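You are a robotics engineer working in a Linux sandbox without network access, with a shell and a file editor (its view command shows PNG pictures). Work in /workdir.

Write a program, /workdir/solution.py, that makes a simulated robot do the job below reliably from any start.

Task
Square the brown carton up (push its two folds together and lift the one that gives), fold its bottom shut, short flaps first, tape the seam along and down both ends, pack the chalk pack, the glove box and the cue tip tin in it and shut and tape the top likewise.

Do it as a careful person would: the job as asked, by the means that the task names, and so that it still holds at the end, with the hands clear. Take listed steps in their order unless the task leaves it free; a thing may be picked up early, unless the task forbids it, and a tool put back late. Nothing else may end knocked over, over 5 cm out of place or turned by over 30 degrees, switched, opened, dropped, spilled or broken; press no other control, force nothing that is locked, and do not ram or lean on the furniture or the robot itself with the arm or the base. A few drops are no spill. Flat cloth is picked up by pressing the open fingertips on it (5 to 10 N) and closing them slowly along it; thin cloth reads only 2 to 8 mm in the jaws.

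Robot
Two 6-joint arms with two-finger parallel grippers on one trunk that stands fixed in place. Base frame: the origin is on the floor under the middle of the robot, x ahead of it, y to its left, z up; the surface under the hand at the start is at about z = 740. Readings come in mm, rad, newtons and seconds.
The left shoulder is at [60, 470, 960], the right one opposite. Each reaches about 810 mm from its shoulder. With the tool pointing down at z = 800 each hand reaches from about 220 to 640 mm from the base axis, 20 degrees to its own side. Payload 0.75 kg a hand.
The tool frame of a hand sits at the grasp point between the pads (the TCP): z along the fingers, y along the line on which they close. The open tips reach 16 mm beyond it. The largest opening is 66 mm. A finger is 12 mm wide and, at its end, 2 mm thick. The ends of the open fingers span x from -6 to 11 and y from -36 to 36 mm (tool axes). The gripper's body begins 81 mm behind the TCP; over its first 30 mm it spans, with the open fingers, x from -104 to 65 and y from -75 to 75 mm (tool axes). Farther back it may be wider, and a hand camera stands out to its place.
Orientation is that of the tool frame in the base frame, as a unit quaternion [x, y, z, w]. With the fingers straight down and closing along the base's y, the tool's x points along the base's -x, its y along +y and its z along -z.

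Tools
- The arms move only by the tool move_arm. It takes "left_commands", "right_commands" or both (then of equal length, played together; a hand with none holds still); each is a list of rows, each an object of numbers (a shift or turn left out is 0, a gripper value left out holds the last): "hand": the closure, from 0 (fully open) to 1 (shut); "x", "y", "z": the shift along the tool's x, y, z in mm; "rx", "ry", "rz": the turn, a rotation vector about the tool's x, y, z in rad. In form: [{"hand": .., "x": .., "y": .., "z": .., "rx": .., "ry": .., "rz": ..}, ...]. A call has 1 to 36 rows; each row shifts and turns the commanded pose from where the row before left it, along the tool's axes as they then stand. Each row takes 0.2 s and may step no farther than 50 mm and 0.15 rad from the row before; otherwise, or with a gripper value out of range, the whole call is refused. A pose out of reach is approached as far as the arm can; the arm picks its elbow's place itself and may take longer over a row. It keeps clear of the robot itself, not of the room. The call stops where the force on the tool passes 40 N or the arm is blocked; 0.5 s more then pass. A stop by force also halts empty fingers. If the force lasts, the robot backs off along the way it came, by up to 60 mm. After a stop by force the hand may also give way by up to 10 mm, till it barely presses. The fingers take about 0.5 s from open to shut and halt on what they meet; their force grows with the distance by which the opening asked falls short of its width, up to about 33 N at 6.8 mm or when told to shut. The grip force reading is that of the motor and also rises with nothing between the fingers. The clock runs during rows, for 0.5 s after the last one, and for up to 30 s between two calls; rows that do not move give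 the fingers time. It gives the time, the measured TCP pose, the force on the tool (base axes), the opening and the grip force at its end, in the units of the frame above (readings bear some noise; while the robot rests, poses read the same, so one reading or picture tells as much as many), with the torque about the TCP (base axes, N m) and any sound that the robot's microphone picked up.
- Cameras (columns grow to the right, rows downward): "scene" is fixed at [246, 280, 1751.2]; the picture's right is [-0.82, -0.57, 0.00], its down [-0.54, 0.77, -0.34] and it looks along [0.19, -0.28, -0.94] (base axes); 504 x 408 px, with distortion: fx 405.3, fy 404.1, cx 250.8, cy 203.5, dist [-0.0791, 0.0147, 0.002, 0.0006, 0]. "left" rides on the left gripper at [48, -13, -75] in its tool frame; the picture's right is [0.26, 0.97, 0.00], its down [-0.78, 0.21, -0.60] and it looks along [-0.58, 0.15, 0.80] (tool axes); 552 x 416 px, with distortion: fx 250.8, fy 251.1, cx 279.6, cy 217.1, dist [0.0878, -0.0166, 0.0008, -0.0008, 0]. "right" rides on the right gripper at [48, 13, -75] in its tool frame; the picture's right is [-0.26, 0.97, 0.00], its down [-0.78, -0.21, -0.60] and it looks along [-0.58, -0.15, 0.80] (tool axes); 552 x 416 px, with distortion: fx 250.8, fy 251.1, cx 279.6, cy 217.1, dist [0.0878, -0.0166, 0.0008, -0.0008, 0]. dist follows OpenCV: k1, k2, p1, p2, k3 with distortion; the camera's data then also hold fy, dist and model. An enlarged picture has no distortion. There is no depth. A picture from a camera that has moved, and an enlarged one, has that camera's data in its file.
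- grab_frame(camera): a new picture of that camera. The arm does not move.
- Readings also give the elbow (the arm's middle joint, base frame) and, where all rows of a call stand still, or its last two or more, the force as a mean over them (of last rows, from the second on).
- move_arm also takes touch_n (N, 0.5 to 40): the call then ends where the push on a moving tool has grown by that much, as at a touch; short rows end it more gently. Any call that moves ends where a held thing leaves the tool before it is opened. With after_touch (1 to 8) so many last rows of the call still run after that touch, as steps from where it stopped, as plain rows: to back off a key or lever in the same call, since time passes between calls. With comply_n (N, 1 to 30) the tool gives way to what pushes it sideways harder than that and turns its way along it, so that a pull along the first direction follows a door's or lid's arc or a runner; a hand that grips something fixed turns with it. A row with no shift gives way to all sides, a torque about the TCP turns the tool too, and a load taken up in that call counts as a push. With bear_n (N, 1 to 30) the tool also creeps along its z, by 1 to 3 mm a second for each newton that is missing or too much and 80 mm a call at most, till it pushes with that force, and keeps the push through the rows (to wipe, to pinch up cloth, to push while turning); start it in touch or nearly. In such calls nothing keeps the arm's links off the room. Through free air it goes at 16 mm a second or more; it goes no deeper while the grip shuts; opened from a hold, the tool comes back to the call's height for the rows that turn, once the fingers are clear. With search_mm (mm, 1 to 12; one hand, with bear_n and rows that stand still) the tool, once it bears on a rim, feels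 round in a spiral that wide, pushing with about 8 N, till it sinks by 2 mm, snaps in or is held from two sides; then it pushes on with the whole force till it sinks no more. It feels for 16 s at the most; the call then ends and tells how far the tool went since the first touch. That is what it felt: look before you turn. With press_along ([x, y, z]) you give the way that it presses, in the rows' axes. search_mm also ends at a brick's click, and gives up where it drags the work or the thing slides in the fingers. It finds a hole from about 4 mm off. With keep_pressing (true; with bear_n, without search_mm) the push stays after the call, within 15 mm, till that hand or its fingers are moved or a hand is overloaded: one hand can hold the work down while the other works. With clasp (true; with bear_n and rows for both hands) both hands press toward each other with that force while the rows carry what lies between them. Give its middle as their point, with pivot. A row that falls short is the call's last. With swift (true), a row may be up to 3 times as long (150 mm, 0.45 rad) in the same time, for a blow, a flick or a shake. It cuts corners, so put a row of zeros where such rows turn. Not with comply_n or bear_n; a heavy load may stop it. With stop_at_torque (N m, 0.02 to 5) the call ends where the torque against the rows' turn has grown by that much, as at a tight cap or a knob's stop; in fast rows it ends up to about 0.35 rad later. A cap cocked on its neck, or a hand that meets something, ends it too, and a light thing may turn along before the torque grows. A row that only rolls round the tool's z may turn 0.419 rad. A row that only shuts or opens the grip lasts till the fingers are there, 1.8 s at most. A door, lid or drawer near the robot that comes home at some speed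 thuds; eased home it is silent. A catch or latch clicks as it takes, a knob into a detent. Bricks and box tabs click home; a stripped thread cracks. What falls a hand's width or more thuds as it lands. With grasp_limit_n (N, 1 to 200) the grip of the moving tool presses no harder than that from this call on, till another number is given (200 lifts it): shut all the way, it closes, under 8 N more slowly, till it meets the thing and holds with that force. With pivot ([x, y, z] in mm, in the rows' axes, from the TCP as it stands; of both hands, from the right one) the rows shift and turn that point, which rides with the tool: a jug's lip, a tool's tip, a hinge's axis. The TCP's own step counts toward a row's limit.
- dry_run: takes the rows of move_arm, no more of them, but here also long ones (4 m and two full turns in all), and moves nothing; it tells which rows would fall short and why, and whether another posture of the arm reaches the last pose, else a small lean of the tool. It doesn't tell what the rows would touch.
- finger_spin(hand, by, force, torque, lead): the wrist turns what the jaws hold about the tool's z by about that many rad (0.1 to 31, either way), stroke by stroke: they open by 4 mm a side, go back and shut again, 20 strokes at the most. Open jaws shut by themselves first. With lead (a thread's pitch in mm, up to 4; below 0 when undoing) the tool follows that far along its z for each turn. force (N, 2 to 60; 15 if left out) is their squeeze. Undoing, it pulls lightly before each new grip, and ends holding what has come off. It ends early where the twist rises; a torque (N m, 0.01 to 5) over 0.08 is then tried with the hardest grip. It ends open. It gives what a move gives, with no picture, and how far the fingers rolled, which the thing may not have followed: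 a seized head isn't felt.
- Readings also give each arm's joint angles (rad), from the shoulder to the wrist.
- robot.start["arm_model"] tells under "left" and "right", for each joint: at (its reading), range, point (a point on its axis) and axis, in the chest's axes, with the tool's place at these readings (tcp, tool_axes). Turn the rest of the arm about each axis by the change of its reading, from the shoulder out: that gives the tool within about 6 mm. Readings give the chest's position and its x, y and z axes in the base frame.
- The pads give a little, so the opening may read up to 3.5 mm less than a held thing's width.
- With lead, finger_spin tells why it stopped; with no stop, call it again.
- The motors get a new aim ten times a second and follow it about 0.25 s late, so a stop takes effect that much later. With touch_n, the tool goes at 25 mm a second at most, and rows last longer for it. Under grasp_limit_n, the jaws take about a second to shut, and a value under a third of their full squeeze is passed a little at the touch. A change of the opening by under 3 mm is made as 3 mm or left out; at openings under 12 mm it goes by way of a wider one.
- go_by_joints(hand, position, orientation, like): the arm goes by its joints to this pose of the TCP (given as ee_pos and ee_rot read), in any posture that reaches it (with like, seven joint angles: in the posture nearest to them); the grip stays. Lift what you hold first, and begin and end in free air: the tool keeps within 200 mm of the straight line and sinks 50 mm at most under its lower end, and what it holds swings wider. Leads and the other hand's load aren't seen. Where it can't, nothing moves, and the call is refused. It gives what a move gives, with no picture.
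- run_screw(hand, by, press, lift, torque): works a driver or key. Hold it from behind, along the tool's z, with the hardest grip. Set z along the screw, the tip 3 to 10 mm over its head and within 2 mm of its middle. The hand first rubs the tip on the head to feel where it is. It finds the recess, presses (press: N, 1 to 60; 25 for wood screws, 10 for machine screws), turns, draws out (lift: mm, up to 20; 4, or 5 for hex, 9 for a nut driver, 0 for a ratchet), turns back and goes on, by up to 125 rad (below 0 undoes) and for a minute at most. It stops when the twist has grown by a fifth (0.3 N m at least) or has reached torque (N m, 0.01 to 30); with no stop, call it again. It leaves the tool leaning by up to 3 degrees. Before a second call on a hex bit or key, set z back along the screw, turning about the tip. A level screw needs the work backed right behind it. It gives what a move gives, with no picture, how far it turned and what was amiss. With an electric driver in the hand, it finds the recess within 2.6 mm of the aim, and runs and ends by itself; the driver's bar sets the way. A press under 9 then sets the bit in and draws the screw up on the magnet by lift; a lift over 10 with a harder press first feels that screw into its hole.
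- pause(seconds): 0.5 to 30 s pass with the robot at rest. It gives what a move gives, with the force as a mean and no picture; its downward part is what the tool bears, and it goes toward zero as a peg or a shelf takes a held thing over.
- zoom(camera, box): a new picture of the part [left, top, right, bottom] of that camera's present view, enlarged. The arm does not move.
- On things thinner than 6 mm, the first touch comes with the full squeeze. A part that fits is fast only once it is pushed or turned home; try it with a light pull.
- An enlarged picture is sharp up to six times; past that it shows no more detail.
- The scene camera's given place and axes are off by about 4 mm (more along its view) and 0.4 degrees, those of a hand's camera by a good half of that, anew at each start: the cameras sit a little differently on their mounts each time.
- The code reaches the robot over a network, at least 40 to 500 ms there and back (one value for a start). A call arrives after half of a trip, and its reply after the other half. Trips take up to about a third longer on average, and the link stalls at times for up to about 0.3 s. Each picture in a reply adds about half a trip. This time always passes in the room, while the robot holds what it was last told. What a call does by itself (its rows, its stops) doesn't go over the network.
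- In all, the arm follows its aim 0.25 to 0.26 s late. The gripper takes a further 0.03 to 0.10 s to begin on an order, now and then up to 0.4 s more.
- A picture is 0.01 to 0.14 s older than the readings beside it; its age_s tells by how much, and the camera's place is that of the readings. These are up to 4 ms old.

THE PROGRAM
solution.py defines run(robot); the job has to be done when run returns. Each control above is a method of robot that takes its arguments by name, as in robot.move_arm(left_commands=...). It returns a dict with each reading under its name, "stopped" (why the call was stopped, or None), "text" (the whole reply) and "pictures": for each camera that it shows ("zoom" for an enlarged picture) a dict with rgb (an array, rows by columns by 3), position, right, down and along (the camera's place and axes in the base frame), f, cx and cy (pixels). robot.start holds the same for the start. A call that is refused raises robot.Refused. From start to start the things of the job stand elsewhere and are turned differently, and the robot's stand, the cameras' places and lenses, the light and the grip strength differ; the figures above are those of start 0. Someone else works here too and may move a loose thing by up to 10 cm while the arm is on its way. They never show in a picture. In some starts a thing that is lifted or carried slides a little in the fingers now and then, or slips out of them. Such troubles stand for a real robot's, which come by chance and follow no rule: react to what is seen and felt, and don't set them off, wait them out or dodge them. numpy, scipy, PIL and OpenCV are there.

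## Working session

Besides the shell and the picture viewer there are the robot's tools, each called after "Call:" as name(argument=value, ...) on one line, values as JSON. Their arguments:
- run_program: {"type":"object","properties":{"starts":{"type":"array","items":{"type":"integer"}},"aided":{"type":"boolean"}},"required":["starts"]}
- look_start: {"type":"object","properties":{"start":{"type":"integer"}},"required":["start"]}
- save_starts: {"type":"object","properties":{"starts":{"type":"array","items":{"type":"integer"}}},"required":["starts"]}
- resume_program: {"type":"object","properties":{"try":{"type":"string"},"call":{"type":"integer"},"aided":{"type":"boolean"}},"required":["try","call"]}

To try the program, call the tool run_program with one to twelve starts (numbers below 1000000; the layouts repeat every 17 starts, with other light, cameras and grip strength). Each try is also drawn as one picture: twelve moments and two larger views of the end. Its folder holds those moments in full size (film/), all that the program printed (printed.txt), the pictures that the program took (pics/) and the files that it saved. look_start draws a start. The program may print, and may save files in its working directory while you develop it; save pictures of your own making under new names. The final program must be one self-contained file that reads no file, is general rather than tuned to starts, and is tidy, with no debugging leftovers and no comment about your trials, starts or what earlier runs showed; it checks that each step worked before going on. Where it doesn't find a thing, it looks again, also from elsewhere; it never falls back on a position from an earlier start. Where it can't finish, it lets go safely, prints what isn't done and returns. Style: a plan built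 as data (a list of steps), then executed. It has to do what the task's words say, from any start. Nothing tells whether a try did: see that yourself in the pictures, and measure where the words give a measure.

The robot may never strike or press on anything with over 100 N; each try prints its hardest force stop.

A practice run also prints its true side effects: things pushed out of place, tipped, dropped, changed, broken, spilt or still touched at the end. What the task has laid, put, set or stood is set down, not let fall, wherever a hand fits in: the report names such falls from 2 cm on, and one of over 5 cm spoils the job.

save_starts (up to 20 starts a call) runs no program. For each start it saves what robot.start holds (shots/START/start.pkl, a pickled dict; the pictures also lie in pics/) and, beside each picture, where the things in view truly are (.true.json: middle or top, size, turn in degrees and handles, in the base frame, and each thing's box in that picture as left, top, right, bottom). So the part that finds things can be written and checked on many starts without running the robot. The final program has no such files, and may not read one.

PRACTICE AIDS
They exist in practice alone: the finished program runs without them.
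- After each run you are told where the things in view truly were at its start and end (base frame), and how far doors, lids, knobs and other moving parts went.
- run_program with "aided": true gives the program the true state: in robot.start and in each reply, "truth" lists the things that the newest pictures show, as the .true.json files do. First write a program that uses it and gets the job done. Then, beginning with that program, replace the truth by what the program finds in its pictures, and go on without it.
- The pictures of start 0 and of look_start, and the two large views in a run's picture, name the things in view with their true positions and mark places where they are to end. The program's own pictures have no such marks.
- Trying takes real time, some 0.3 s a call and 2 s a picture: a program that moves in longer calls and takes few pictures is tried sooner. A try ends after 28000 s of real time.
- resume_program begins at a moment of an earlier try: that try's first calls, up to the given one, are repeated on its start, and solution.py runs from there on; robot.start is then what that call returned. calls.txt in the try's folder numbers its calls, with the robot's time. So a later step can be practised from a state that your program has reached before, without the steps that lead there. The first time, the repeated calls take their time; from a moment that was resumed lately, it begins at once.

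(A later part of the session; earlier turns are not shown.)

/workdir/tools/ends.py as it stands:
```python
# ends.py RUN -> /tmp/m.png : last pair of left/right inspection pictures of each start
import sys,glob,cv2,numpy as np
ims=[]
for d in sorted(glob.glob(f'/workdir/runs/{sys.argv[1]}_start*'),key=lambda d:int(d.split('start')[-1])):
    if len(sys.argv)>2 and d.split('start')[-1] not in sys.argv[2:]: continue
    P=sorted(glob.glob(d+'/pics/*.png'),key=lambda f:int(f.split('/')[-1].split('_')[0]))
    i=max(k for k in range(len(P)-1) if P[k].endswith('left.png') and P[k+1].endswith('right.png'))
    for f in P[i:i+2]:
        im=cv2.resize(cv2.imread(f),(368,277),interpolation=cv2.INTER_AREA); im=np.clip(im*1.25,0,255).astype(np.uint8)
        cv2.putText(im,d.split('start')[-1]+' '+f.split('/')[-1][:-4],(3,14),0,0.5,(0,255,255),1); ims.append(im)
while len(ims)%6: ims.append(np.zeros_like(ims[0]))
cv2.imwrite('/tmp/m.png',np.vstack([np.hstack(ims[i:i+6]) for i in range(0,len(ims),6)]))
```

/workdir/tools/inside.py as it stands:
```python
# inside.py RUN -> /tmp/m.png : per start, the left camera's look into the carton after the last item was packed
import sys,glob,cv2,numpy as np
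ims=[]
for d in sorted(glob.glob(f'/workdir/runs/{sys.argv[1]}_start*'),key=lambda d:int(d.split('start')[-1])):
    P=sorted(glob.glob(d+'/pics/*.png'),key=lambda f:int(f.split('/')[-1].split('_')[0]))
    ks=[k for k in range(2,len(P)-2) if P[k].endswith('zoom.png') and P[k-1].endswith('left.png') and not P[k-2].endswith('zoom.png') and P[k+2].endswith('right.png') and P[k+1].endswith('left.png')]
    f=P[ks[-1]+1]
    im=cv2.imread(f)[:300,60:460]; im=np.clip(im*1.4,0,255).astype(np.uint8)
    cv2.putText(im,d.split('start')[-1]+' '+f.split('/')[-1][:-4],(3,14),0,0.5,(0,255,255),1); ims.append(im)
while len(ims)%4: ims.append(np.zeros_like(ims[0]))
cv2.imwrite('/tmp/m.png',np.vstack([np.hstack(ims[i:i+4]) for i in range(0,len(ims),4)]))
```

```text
truly, at the start (base frame, mm): brown carton middle [455.0, -55.0, 742.0], turned -90.0 degrees; chalk pack middle [643.0, 159.0, 753.0], turned -134.0 degrees; brown carton inside top [410.0, -55.0, 818.0], turned -90.0 degrees; glove box middle [472.0, 116.0, 756.0], turned -47.0 degrees; cue tip tin middle [387.0, 232.0, 752.0], turned -81.0 degrees; brown carton front bottom flap middle [366.0, -55.0, 742.0], turned to 0.0 degrees (shut 90.0, open 0.0); brown carton left bottom flap middle [370.0, -20.0, 748.0], turned to 0.0 degrees (shut 90.0, open 0.0); brown carton back bottom flap middle [366.0, -205.0, 751.0], turned to 0.0 degrees (shut 90.0, open 0.0); brown carton left wall middle [455.0, -20.0, 748.0], turned to 2.0 degrees (shut 90.0, open 0.0); brown carton back wall middle [455.0, -205.0, 751.0], turned to 178.0 degrees (shut 90.0, open 0.0); brown carton left top flap middle [540.0, -20.0, 748.0], turned to 0.0 degrees (shut 90.0, open 0.0); brown carton front top flap middle [544.0, -55.0, 742.0],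 turned to 0.0 degrees (shut 90.0, open 0.0); brown carton back top flap middle [544.0, -205.0, 751.0], turned to 0.0 degrees (shut 90.0, open 0.0)
truly, at the end (base frame, mm): brown carton middle [370.0, -33.0, 792.0], turned 5.0 degrees; brown carton back top flap middle [386.0, -147.0, 843.0], turned to 90.3 degrees (shut 90.0, open 0.0); brown carton left top flap middle [306.0, -114.0, 839.0], turned to 90.0 degrees (shut 90.0, open 0.0); brown carton front top flap middle [373.0, -71.0, 843.0], turned to 90.3 degrees (shut 90.0, open 0.0); brown carton back wall middle [390.0, -185.0, 792.0], turned to 92.5 degrees (shut 90.0, open 0.0); brown carton right top flap middle [453.0, -104.0, 839.0], turned to 90.2 degrees (shut 90.0, open 0.0); brown carton left wall middle [268.0, -119.0, 792.0], turned to 87.5 degrees (shut 90.0, open 0.0); brown carton right wall middle [491.0, -99.0, 792.0], turned to 87.5 degrees (shut 90.0, open 0.0)
truly, parts that move: brown carton front bottom flap turns from 90 (shut) to 0 (open) degrees: 0 at the start, -1.4 to 90.3 on the way, 90 at the end; brown carton left bottom flap turns from 90 (shut) to 0 (open) degrees: 0 at the start, 0 to 150 on the way, 89.7 at the end; brown carton back bottom flap turns from 90 (shut) to 0 (open) degrees: 0 at the start, 0 to 90.3 on the way, 90 at the end; brown carton left wall turns from 90 (shut) to 0 (open) degrees: 2 at the start, 2 to 135 on the way, 87.5 at the end; brown carton back wall turns from 90 (shut) to 0 (open) degrees: 178 at the start, 45 to 178 on the way, 92.5 at the end; brown carton left top flap turns from 90 (shut) to 0 (open) degrees: 0 at the start, 0 to 150.9 on the way, 90 at the end; brown carton front top flap turns from 90 (shut) to 0 (open) degrees: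 0 at the start, -47.8 to 90.3 on the way, 90.3 at the end; brown carton back top flap turns from 90 (shut) to 0 (open) degrees: 0 at the start, -48.8 to 90.3 on the way, 90.3 at the end
The carton is packed and taped.

start 203: the program ran to its end; ended at 1152 s after 581 calls; force stops 0; side effects: none; picture: runs/131_start203/film.png
truly, at the start (base frame, mm): brown carton middle [413.0, -84.0, 742.0], turned -66.0 degrees; chalk pack middle [685.0, 148.0, 753.0], turned 124.0 degrees; brown carton inside top [372.0, -102.0, 818.0], turned -66.0 degrees; glove box middle [522.0, 268.0, 756.0], turned -144.0 degrees; cue tip tin middle [439.0, 147.0, 752.0], turned 125.0 degrees; brown carton left wall middle [399.0, -52.0, 748.0], turned to 2.0 degrees (shut 90.0, open 0.0); brown carton left bottom flap middle [321.0, -86.0, 748.0], turned to 0.0 degrees (shut 90.0, open 0.0); brown carton front bottom flap middle [331.0, -120.0, 742.0], turned to 0.0 degrees (shut 90.0, open 0.0); brown carton back wall middle [473.0, -221.0, 751.0], turned to 178.0 degrees (shut 90.0, open 0.0); brown carton back bottom flap middle [391.0, -257.0, 751.0], turned to 0.0 degrees (shut 90.0, open 0.0); brown carton left top flap middle [476.0, -18.0, 748.0], turned to 0.0 degrees (shut 90.0, open 0.0); brown carton front top flap middle [494.0, -48.0, 742.0], turned to 0.0 degrees (shut 90.0, open 0.0); brown carton right wall middle [487.0, -254.0, 744.0], turned to 2.0 degrees (shut 90.0, open 0.0); brown carton back top flap middle [554.0, -186.0, 751.0], turned to 0.0 degrees (shut 90.0, open 0.0); brown carton right bottom flap middle [409.0, -288.0, 744.0], turned to -0.0 degrees (shut 90.0, open 0.0); brown carton right top flap middle [564.0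, -220.0, 744.0], turned to -0.0 degrees (shut 90.0, open 0.0)
truly, at the end (base frame, mm): brown carton middle [382.0, -188.0, 792.0], turned -175.0 degrees; brown carton front top flap middle [379.0, -150.0, 843.0], turned to 90.2 degrees (shut 90.0, open 0.0); brown carton right top flap middle [299.0, -116.0, 839.0], turned to 90.1 degrees (shut 90.0, open 0.0); brown carton back top flap middle [366.0, -73.0, 843.0], turned to 90.3 degrees (shut 90.0, open 0.0); brown carton left top flap middle [446.0, -107.0, 839.0], turned to 90.3 degrees (shut 90.0, open 0.0); brown carton right wall middle [261.0, -121.0, 792.0], turned to 87.5 degrees (shut 90.0, open 0.0); brown carton back wall middle [363.0, -35.0, 792.0], turned to 92.5 degrees (shut 90.0, open 0.0); brown carton front bottom flap middle [379.0, -150.0, 742.0], turned to 90.0 degrees (shut 90.0, open 0.0); brown carton left wall middle [484.0, -102.0, 792.0], turned to 87.5 degrees (shut 90.0, open 0.0)
truly, parts that move: brown carton left wall turns from 90 (shut) to 0 (open) degrees: 2 at the start, 2 to 135 on the way, 87.5 at the end; brown carton left bottom flap turns from 90 (shut) to 0 (open) degrees: 0 at the start, 0 to 149.9 on the way, 89.7 at the end; brown carton front bottom flap turns from 90 (shut) to 0 (open) degrees: 0 at the start, -1.8 to 90.3 on the way, 90 at the end; brown carton back wall turns from 90 (shut) to 0 (open) degrees: 178 at the start, 45 to 178 on the way, 92.5 at the end; brown carton back bottom flap turns from 90 (shut) to 0 (open) degrees: 0 at the start, -1.2 to 90.4 on the way, 90 at the end; brown carton left top flap turns from 90 (shut) to 0 (open) degrees: 0 at the start, -0.4 to 151.2 on the way, 90.3 at the end; brown carton front top flap turns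 from 90 (shut) to 0 (open) degrees: 0 at the start, -57.4 to 90.3 on the way, 90.2 at the end; brown carton right wall turns from 90 (shut) to 0 (open) degrees: 2 at the start, 2 to 135 on the way, 87.5 at the end
Setback while trying to pack the glove box: a move was stopped: stopped in row 6 (left hand): the held thing left the tool; the commanded pose is now the measured one
The carton is packed and taped.

start 204: the program ran to its end; ended at 964 s after 493 calls; force stops 0; side effects: none; picture: runs/131_start204/film.png
truly, at the start (base frame, mm): brown carton middle [453.0, -30.0, 742.0], turned -91.0 degrees; chalk pack middle [568.0, 331.0, 753.0], turned 122.0 degrees; brown carton inside top [408.0, -29.0, 818.0], turned -91.0 degrees; glove box middle [475.0, 191.0, 756.0], turned 31.0 degrees; cue tip tin middle [331.0, 147.0, 752.0], turned -173.0 degrees; brown carton front bottom flap middle [364.0, -28.0, 742.0], turned to 0.0 degrees (shut 90.0, open 0.0); brown carton left bottom flap middle [369.0, 7.0, 748.0], turned to 0.0 degrees (shut 90.0, open 0.0); brown carton back bottom flap middle [361.0, -178.0, 751.0], turned to 0.0 degrees (shut 90.0, open 0.0); brown carton left wall middle [454.0, 5.0, 748.0], turned to 2.0 degrees (shut 90.0, open 0.0); brown carton back wall middle [450.0, -180.0, 751.0], turned to 178.0 degrees (shut 90.0, open 0.0); brown carton right bottom flap middle [364.0, -213.0, 744.0], turned to -0.0 degrees (shut 90.0, open 0.0); brown carton left top flap middle [539.0, 3.0, 748.0], turned to 0.0 degrees (shut 90.0, open 0.0); brown carton front top flap middle [542.0, -32.0, 742.0], turned to 0.0 degrees (shut 90.0, open 0.0); brown carton back top flap middle [539.0, -182.0, 751.0], turned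 to 0.0 degrees (shut 90.0, open 0.0); leaflet middle [754.0, -110.0, 873.0], turned -95.0 degrees
truly, at the end (base frame, mm): brown carton middle [390.0, -192.0, 792.0], turned -175.0 degrees; brown carton front top flap middle [387.0, -154.0, 843.0], turned to 90.1 degrees (shut 90.0, open 0.0); brown carton right top flap middle [307.0, -120.0, 839.0], turned to 90.0 degrees (shut 90.0, open 0.0); brown carton back top flap middle [374.0, -77.0, 843.0], turned to 90.3 degrees (shut 90.0, open 0.0); brown carton left top flap middle [454.0, -111.0, 839.0], turned to 90.2 degrees (shut 90.0, open 0.0); brown carton right wall middle [269.0, -125.0, 792.0], turned to 87.5 degrees (shut 90.0, open 0.0); brown carton back wall middle [371.0, -39.0, 792.0], turned to 92.5 degrees (shut 90.0, open 0.0); brown carton front bottom flap middle [387.0, -154.0, 742.0], turned to 90.0 degrees (shut 90.0, open 0.0); brown carton left wall middle [492.0, -106.0, 792.0], turned to 87.5 degrees (shut 90.0, open 0.0)
truly, parts that move: brown carton front bottom flap turns from 90 (shut) to 0 (open) degrees: 0 at the start, -1.8 to 90.3 on the way, 90 at the end; brown carton left bottom flap turns from 90 (shut) to 0 (open) degrees: 0 at the start, 0 to 149.5 on the way, 89.7 at the end; brown carton back bottom flap turns from 90 (shut) to 0 (open) degrees: 0 at the start, 0 to 90.3 on the way, 90 at the end; brown carton left wall turns from 90 (shut) to 0 (open) degrees: 2 at the start, 2 to 135 on the way, 87.5 at the end; brown carton back wall turns from 90 (shut) to 0 (open) degrees: 178 at the start, 45 to 178 on the way, 92.5 at the end; brown carton right bottom flap turns from 90 (shut) to 0 (open) degrees: -0 at the start, -0 to 150.1 on the way, 89.7 at the end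; brown carton left top flap turns from 90 (shut) to 0 (open) degrees: 0 at the start, 0 to 150.3 on the way, 90.2 at the end; brown carton front top flap turns from 90 (shut) to 0 (open) degrees: 0 at the start, -51.7 to 90.3 on the way, 90.1 at the end
The carton is packed and taped.

start 205: the program ran to its end; ended at 832 s after 452 calls; force stops 0; side effects: none; picture: runs/131_start205/film.png
truly, at the start (base frame, mm): brown carton middle [384.0, -36.0, 742.0], turned -93.0 degrees; chalk pack middle [556.0, 270.0, 753.0], turned -160.0 degrees; brown carton inside top [340.0, -34.0, 818.0], turned -93.0 degrees; glove box middle [427.0, 231.0, 756.0], turned -108.0 degrees; cue tip tin middle [412.0, 334.0, 752.0], turned -95.0 degrees; brown carton left bottom flap middle [301.0, 3.0, 748.0], turned to 0.0 degrees (shut 90.0, open 0.0); brown carton front bottom flap middle [296.0, -32.0, 742.0], turned to 0.0 degrees (shut 90.0, open 0.0); brown carton left wall middle [386.0, -1.0, 748.0], turned to 2.0 degrees (shut 90.0, open 0.0); brown carton back bottom flap middle [289.0, -182.0, 751.0], turned to 0.0 degrees (shut 90.0, open 0.0); brown carton back wall middle [378.0, -186.0, 751.0], turned to 178.0 degrees (shut 90.0, open 0.0); brown carton left top flap middle [471.0, -5.0, 748.0], turned to 0.0 degrees (shut 90.0, open 0.0); brown carton front top flap middle [473.0, -40.0, 742.0], turned to 0.0 degrees (shut 90.0, open 0.0); brown carton back top flap middle [467.0, -190.0, 751.0], turned to 0.0 degrees (shut 90.0, open 0.0)
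truly, at the end (base frame, mm): brown carton middle [370.0, -36.0, 792.0], turned 5.0 degrees; brown carton back top flap middle [386.0, -150.0, 843.0], turned to 90.2 degrees (shut 90.0, open 0.0); brown carton left top flap middle [306.0, -117.0, 839.0], turned to 90.0 degrees (shut 90.0, open 0.0); brown carton front top flap middle [373.0, -74.0, 843.0], turned to 90.3 degrees (shut 90.0, open 0.0); brown carton back wall middle [389.0, -188.0, 792.0], turned to 92.3 degrees (shut 90.0, open 0.0); brown carton right top flap middle [453.0, -107.0, 839.0], turned to 90.2 degrees (shut 90.0, open 0.0); brown carton left wall middle [268.0, -122.0, 792.0], turned to 87.7 degrees (shut 90.0, open 0.0); brown carton right wall middle [491.0, -102.0, 792.0], turned to 87.7 degrees (shut 90.0, open 0.0)
truly, parts that move: brown carton left bottom flap turns from 90 (shut) to 0 (open) degrees: 0 at the start, 0 to 149.9 on the way, 89.7 at the end; brown carton front bottom flap turns from 90 (shut) to 0 (open) degrees: 0 at the start, -0.9 to 90.3 on the way, 90 at the end; brown carton left wall turns from 90 (shut) to 0 (open) degrees: 2 at the start, 2 to 135 on the way, 87.7 at the end; brown carton back bottom flap turns from 90 (shut) to 0 (open) degrees: 0 at the start, 0 to 90.3 on the way, 90 at the end; brown carton back wall turns from 90 (shut) to 0 (open) degrees: 178 at the start, 45 to 178 on the way, 92.3 at the end; brown carton left top flap turns from 90 (shut) to 0 (open) degrees: 0 at the start, -0.1 to 151.1 on the way, 90 at the end; brown carton front top flap turns from 90 (shut) to 0 (open) degrees: 0 at the start, -45.9 to 90.3 on the way, 90.3 at the end; brown carton back top flap turns from 90 (shut) to 0 (open) degrees: 0 at the start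, -46 to 90.3 on the way, 90.2 at the end
The carton is packed and taped.

start 206: the program ran to its end; ended at 946 s after 467 calls; force stops 0; side effects: none; picture: runs/131_start206/film.png
truly, at the start (base frame, mm): brown carton middle [438.0, -87.0, 742.0], turned -85.0 degrees; chalk pack middle [570.0, 246.0, 753.0], turned 94.0 degrees; brown carton inside top [394.0, -91.0, 818.0], turned -85.0 degrees; glove box middle [458.0, 222.0, 756.0], turned 12.0 degrees; cue tip tin middle [424.0, 88.0, 752.0], turned 31.0 degrees; brown carton left bottom flap middle [351.0, -60.0, 748.0], turned to 0.0 degrees (shut 90.0, open 0.0); brown carton front bottom flap middle [350.0, -95.0, 742.0], turned to 0.0 degrees (shut 90.0, open 0.0); brown carton left wall middle [435.0, -52.0, 748.0], turned to 2.0 degrees (shut 90.0, open 0.0); brown carton left top flap middle [520.0, -45.0, 748.0], turned to 0.0 degrees (shut 90.0, open 0.0); brown carton back bottom flap middle [363.0, -245.0, 751.0], turned to 0.0 degrees (shut 90.0, open 0.0); brown carton back wall middle [452.0, -237.0, 751.0], turned to 178.0 degrees (shut 90.0, open 0.0); brown carton front top flap middle [527.0, -79.0, 742.0], turned to 0.0 degrees (shut 90.0, open 0.0); brown carton back top flap middle [540.0, -229.0, 751.0], turned to 0.0 degrees (shut 90.0, open 0.0)
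truly, at the end (base frame, mm): brown carton middle [390.0, -189.0, 792.0], turned -173.0 degrees; brown carton front top flap middle [385.0, -151.0, 843.0], turned to 90.3 degrees (shut 90.0, open 0.0); brown carton right top flap middle [304.0, -120.0, 839.0], turned to 90.0 degrees (shut 90.0, open 0.0); brown carton back top flap middle [370.0, -75.0, 843.0], turned to 90.3 degrees (shut 90.0, open 0.0); brown carton left top flap middle [451.0, -106.0, 839.0], turned to 90.1 degrees (shut 90.0, open 0.0); brown carton right wall middle [266.0, -126.0, 792.0], turned to 87.5 degrees (shut 90.0, open 0.0); brown carton back wall middle [365.0, -37.0, 792.0], turned to 92.5 degrees (shut 90.0, open 0.0); brown carton left wall middle [489.0, -99.0, 792.0], turned to 87.5 degrees (shut 90.0, open 0.0)
truly, parts that move: brown carton left bottom flap turns from 90 (shut) to 0 (open) degrees: 0 at the start, 0 to 150.2 on the way, 89.7 at the end; brown carton front bottom flap turns from 90 (shut) to 0 (open) degrees: 0 at the start, -1.8 to 90.3 on the way, 90 at the end; brown carton left wall turns from 90 (shut) to 0 (open) degrees: 2 at the start, 2 to 135 on the way, 87.5 at the end; brown carton left top flap turns from 90 (shut) to 0 (open) degrees: 0 at the start, 0 to 151 on the way, 90.1 at the end; brown carton back bottom flap turns from 90 (shut) to 0 (open) degrees: 0 at the start, -1.1 to 90.3 on the way, 90 at the end; brown carton back wall turns from 90 (shut) to 0 (open) degrees: 178 at the start, 45 to 178 on the way, 92.5 at the end; brown carton front top flap turns from 90 (shut) to 0 (open) degrees: 0 at the start, -47.7 to 90.3 on the way, 90.3 at the end; brown carton back top flap turns from 90 (shut) to 0 (open) degrees: 0 at the start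, -50.3 to 90.3 on the way, 90.3 at the end
The carton is packed and taped.

start 207: the program ran to its end; ended at 962 s after 510 calls; force stops 0; side effects: none; picture: runs/131_start207/film.png
truly, at the start (base frame, mm): brown carton middle [405.0, -55.0, 742.0], turned -90.0 degrees; chalk pack middle [589.0, 180.0, 753.0], turned 60.0 degrees; brown carton inside top [360.0, -55.0, 818.0], turned -90.0 degrees; glove box middle [482.0, 286.0, 756.0], turned -53.0 degrees; cue tip tin middle [297.0, 103.0, 752.0], turned 47.0 degrees; brown carton back bottom flap middle [316.0, -205.0, 751.0], turned to 0.0 degrees (shut 90.0, open 0.0); brown carton front bottom flap middle [316.0, -55.0, 742.0], turned to 0.0 degrees (shut 90.0, open 0.0); brown carton back wall middle [405.0, -205.0, 751.0], turned to 178.0 degrees (shut 90.0, open 0.0); brown carton left bottom flap middle [320.0, -20.0, 748.0], turned to 0.0 degrees (shut 90.0, open 0.0); brown carton left wall middle [405.0, -20.0, 748.0], turned to 2.0 degrees (shut 90.0, open 0.0); brown carton back top flap middle [494.0, -205.0, 751.0], turned to 0.0 degrees (shut 90.0, open 0.0); brown carton front top flap middle [494.0, -55.0, 742.0], turned to 0.0 degrees (shut 90.0, open 0.0); brown carton left top flap middle [490.0, -20.0, 748.0], turned to 0.0 degrees (shut 90.0, open 0.0); red tape gun middle [434.0, -463.0, 769.0], turned 5.0 degrees
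truly, at the end (base frame, mm): brown carton middle [367.0, -42.0, 792.0], turned 5.0 degrees; brown carton back top flap middle [383.0, -156.0, 843.0], turned to 90.3 degrees (shut 90.0, open 0.0); brown carton left top flap middle [303.0, -124.0, 839.0], turned to 90.0 degrees (shut 90.0, open 0.0); brown carton front top flap middle [370.0, -80.0, 843.0], turned to 90.3 degrees (shut 90.0, open 0.0); brown carton back wall middle [387.0, -194.0, 792.0], turned to 92.3 degrees (shut 90.0, open 0.0); brown carton right top flap middle [450.0, -113.0, 839.0], turned to 90.0 degrees (shut 90.0, open 0.0); brown carton left wall middle [265.0, -129.0, 792.0], turned to 87.7 degrees (shut 90.0, open 0.0); brown carton right wall middle [488.0, -108.0, 792.0], turned to 87.7 degrees (shut 90.0, open 0.0)
truly, parts that move: brown carton back bottom flap turns from 90 (shut) to 0 (open) degrees: 0 at the start, 0 to 90.3 on the way, 90 at the end; brown carton front bottom flap turns from 90 (shut) to 0 (open) degrees: 0 at the start, -1.5 to 90.3 on the way, 90 at the end; brown carton back wall turns from 90 (shut) to 0 (open) degrees: 178 at the start, 45 to 178 on the way, 92.3 at the end; brown carton left bottom flap turns from 90 (shut) to 0 (open) degrees: 0 at the start, 0 to 150.5 on the way, 89.7 at the end; brown carton left wall turns from 90 (shut) to 0 (open) degrees: 2 at the start, 2 to 135 on the way, 87.7 at the end; brown carton back top flap turns from 90 (shut) to 0 (open) degrees: 0 at the start, -45.2 to 90.3 on the way, 90.3 at the end; brown carton front top flap turns from 90 (shut) to 0 (open) degrees: 0 at the start, -45.8 to 90.3 on the way, 90.3 at the end; brown carton left top flap turns from 90 (shut) to 0 (open) degrees: 0 at the start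, 0 to 151.1 on the way, 90 at the end
Setback while trying to clear the work area: a move was stopped: stopped in row 6 (left hand): the held thing left the tool; the commanded pose is now the measured one
The carton is packed and taped.

start 208: the program ran to its end; ended at 944 s after 474 calls; force stops 0; side effects: none; picture: runs/131_start208/film.png
truly, at the start (base frame, mm): brown carton middle [424.0, -56.0, 742.0], turned -114.0 degrees; chalk pack middle [512.0, 155.0, 753.0], turned -159.0 degrees; brown carton inside top [383.0, -38.0, 818.0], turned -114.0 degrees; glove box middle [352.0, 291.0, 756.0], turned -149.0 degrees; cue tip tin middle [283.0, 110.0, 752.0], turned -2.0 degrees; brown carton back wall middle [364.0, -193.0, 751.0], turned to 178.0 degrees (shut 90.0, open 0.0); brown carton back top flap middle [446.0, -229.0, 751.0], turned to 0.0 degrees (shut 90.0, open 0.0); brown carton back bottom flap middle [283.0, -158.0, 751.0], turned to 0.0 degrees (shut 90.0, open 0.0); brown carton left wall middle [438.0, -24.0, 748.0], turned to 2.0 degrees (shut 90.0, open 0.0); brown carton front top flap middle [506.0, -91.0, 742.0], turned to 0.0 degrees (shut 90.0, open 0.0); brown carton front bottom flap middle [343.0, -20.0, 742.0], turned to 0.0 degrees (shut 90.0, open 0.0); brown carton left top flap middle [516.0, -58.0, 748.0], turned to 0.0 degrees (shut 90.0, open 0.0); brown carton left bottom flap middle [361.0, 10.0, 748.0], turned to 0.0 degrees (shut 90.0, open 0.0); leaflet middle [731.0, -142.0, 873.0], turned -88.0 degrees; red tape gun middle [483.0, -450.0, 769.0], turned 1.0 degrees
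truly, at the end (base frame, mm): brown carton middle [370.0, -36.0, 792.0], turned 6.0 degrees; brown carton back top flap middle [388.0, -150.0, 843.0], turned to 90.3 degrees (shut 90.0, open 0.0); brown carton left top flap middle [307.0, -118.0, 839.0], turned to 90.1 degrees (shut 90.0, open 0.0); brown carton front top flap middle [374.0, -74.0, 843.0], turned to 90.3 degrees (shut 90.0, open 0.0); brown carton back wall middle [392.0, -188.0, 792.0], turned to 92.3 degrees (shut 90.0, open 0.0); brown carton right top flap middle [454.0, -106.0, 839.0], turned to 90.1 degrees (shut 90.0, open 0.0); brown carton left wall middle [270.0, -124.0, 792.0], turned to 87.7 degrees (shut 90.0, open 0.0); brown carton right wall middle [492.0, -101.0, 792.0], turned to 87.7 degrees (shut 90.0, open 0.0)
truly, parts that move: brown carton back wall turns from 90 (shut) to 0 (open) degrees: 178 at the start, 45 to 178 on the way, 92.3 at the end; brown carton back top flap turns from 90 (shut) to 0 (open) degrees: 0 at the start, -53.3 to 90.3 on the way, 90.3 at the end; brown carton back bottom flap turns from 90 (shut) to 0 (open) degrees: 0 at the start, 0 to 90.3 on the way, 90 at the end; brown carton left wall turns from 90 (shut) to 0 (open) degrees: 2 at the start, 2 to 135 on the way, 87.7 at the end; brown carton front top flap turns from 90 (shut) to 0 (open) degrees: 0 at the start, -48 to 90.3 on the way, 90.3 at the end; brown carton front bottom flap turns from 90 (shut) to 0 (open) degrees: 0 at the start, -1.8 to 90.3 on the way, 90 at the end; brown carton left top flap turns from 90 (shut) to 0 (open) degrees: 0 at the start, 0 to 150.9 on the way, 90.1 at the end; brown carton left bottom flap turns from 90 (shut) to 0 (open) degrees: 0 at the start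, 0 to 150.2 on the way, 89.7 at the end
The carton is packed and taped.

start 209: the program ran to its end; ended at 856 s after 480 calls; force stops 0; side effects: none; picture: runs/131_start209/film.png
truly, at the start (base frame, mm): brown carton middle [424.0, -86.0, 742.0], turned -88.0 degrees; chalk pack middle [672.0, 222.0, 753.0], turned -28.0 degrees; brown carton inside top [380.0, -88.0, 818.0], turned -88.0 degrees; glove box middle [469.0, 90.0, 756.0], turned 34.0 degrees; cue tip tin middle [347.0, 236.0, 752.0], turned -24.0 degrees; brown carton back bottom flap middle [342.0, -240.0, 751.0], turned to 0.0 degrees (shut 90.0, open 0.0); brown carton front bottom flap middle [335.0, -90.0, 742.0], turned to 0.0 degrees (shut 90.0, open 0.0); brown carton left bottom flap middle [338.0, -55.0, 748.0], turned to 0.0 degrees (shut 90.0, open 0.0); brown carton back wall middle [431.0, -236.0, 751.0], turned to 178.0 degrees (shut 90.0, open 0.0); brown carton left wall middle [423.0, -51.0, 748.0], turned to 2.0 degrees (shut 90.0, open 0.0); brown carton back top flap middle [519.0, -232.0, 751.0], turned to 0.0 degrees (shut 90.0, open 0.0); brown carton front top flap middle [513.0, -82.0, 742.0], turned to 0.0 degrees (shut 90.0, open 0.0); brown carton left top flap middle [508.0, -47.0, 748.0], turned to 0.0 degrees (shut 90.0, open 0.0)
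truly, at the end (base frame, mm): brown carton middle [362.0, -34.0, 792.0], turned 5.0 degrees; brown carton back top flap middle [379.0, -148.0, 843.0], turned to 90.2 degrees (shut 90.0, open 0.0); brown carton left top flap middle [299.0, -115.0, 839.0], turned to 90.0 degrees (shut 90.0, open 0.0); brown carton front top flap middle [366.0, -72.0, 843.0], turned to 90.3 degrees (shut 90.0, open 0.0); brown carton back wall middle [382.0, -186.0, 792.0], turned to 92.6 degrees (shut 90.0, open 0.0); brown carton right top flap middle [446.0, -105.0, 839.0], turned to 90.1 degrees (shut 90.0, open 0.0); brown carton left wall middle [261.0, -120.0, 792.0], turned to 87.4 degrees (shut 90.0, open 0.0); brown carton right wall middle [484.0, -101.0, 792.0], turned to 87.4 degrees (shut 90.0, open 0.0)
truly, parts that move: brown carton back bottom flap turns from 90 (shut) to 0 (open) degrees: 0 at the start, 0 to 90.3 on the way, 90 at the end; brown carton front bottom flap turns from 90 (shut) to 0 (open) degrees: 0 at the start, -1.8 to 90.3 on the way, 90 at the end; brown carton left bottom flap turns from 90 (shut) to 0 (open) degrees: 0 at the start, 0 to 149.8 on the way, 89.7 at the end; brown carton back wall turns from 90 (shut) to 0 (open) degrees: 178 at the start, 45 to 178 on the way, 92.6 at the end; brown carton left wall turns from 90 (shut) to 0 (open) degrees: 2 at the start, 2 to 135 on the way, 87.4 at the end; brown carton back top flap turns from 90 (shut) to 0 (open) degrees: 0 at the start, -47.1 to 90.3 on the way, 90.2 at the end; brown carton front top flap turns from 90 (shut) to 0 (open) degrees: 0 at the start, -47.2 to 90.3 on the way, 90.3 at the end; brown carton left top flap turns from 90 (shut) to 0 (open) degrees: 0 at the start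, 0 to 150.3 on the way, 90 at the end
The carton is packed and taped.

start 210: the program ran to its end; ended at 1082 s after 474 calls; force stops 0; side effects: none; picture: runs/131_start210/film.png
truly, at the start (base frame, mm): brown carton middle [455.0, -55.0, 742.0], turned -90.0 degrees; chalk pack middle [668.0, 146.0, 753.0], turned 9.0 degrees; brown carton inside top [410.0, -55.0, 818.0], turned -90.0 degrees; glove box middle [440.0, 253.0, 756.0], turned 138.0 degrees; cue tip tin middle [547.0, 111.0, 752.0], turned -84.0 degrees; brown carton back bottom flap middle [366.0, -205.0, 751.0], turned to 0.0 degrees (shut 90.0, open 0.0); brown carton back wall middle [455.0, -205.0, 751.0], turned to 178.0 degrees (shut 90.0, open 0.0); brown carton front bottom flap middle [366.0, -55.0, 742.0], turned to 0.0 degrees (shut 90.0, open 0.0); brown carton left bottom flap middle [370.0, -20.0, 748.0], turned to 0.0 degrees (shut 90.0, open 0.0); brown carton back top flap middle [544.0, -205.0, 751.0], turned to 0.0 degrees (shut 90.0, open 0.0); brown carton left wall middle [455.0, -20.0, 748.0], turned to 2.0 degrees (shut 90.0, open 0.0); brown carton front top flap middle [544.0, -55.0, 742.0], turned to 0.0 degrees (shut 90.0, open 0.0); brown carton left top flap middle [540.0, -20.0, 748.0], turned to 0.0 degrees (shut 90.0, open 0.0); red tape gun middle [484.0, -463.0, 769.0], turned 5.0 degrees
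truly, at the end (base frame, mm): brown carton middle [373.0, -39.0, 792.0], turned 5.0 degrees; brown carton back top flap middle [388.0, -154.0, 843.0], turned to 90.2 degrees (shut 90.0, open 0.0); brown carton left top flap middle [308.0, -120.0, 839.0], turned to 90.0 degrees (shut 90.0, open 0.0); brown carton front top flap middle [376.0, -77.0, 843.0], turned to 90.3 degrees (shut 90.0, open 0.0); brown carton back wall middle [391.0, -192.0, 792.0], turned to 92.0 degrees (shut 90.0, open 0.0); brown carton right top flap middle [456.0, -110.0, 839.0], turned to 90.2 degrees (shut 90.0, open 0.0); brown carton left wall middle [271.0, -125.0, 792.0], turned to 88.0 degrees (shut 90.0, open 0.0); brown carton right wall middle [493.0, -106.0, 792.0], turned to 88.0 degrees (shut 90.0, open 0.0)
truly, parts that move: brown carton back bottom flap turns from 90 (shut) to 0 (open) degrees: 0 at the start, 0 to 90.3 on the way, 90 at the end; brown carton back wall turns from 90 (shut) to 0 (open) degrees: 178 at the start, 45 to 178 on the way, 92 at the end; brown carton front bottom flap turns from 90 (shut) to 0 (open) degrees: 0 at the start, -1.8 to 90.3 on the way, 90 at the end; brown carton left bottom flap turns from 90 (shut) to 0 (open) degrees: 0 at the start, 0 to 149.6 on the way, 89.7 at the end; brown carton back top flap turns from 90 (shut) to 0 (open) degrees: 0 at the start, -49.5 to 90.3 on the way, 90.2 at the end; brown carton left wall turns from 90 (shut) to 0 (open) degrees: 2 at the start, 2 to 135 on the way, 88 at the end; brown carton front top flap turns from 90 (shut) to 0 (open) degrees: 0 at the start, -54.4 to 90.3 on the way, 90.3 at the end; brown carton left top flap turns from 90 (shut) to 0 (open) degrees: 0 at the start,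 0 to 150.6 on the way, 90 at the end
The carton is packed and taped.
```

```bash
cd /workdir && cat src/p*.py | cmp - solution.py && echo same && python3 tools/ends.py 131 && cp /tmp/m.png /tmp/m_ends.png && python3 tools/packed.py 131 && cp /tmp/m.png /tmp/m_packed.png && python3 tools/inside.py 131 && cp /tmp/m.png /tmp/m_inside.png; ls -la /tmp/m_*.png
```

```text
same
-rw-r--r-- 1 agent agent 3500036 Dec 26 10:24 /tmp/m_ends.png
-rw-r--r-- 1 agent agent 2368585 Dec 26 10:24 /tmp/m_inside.png
-rw-r--r-- 1 agent agent 5360357 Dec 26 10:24 /tmp/m_packed.png
```

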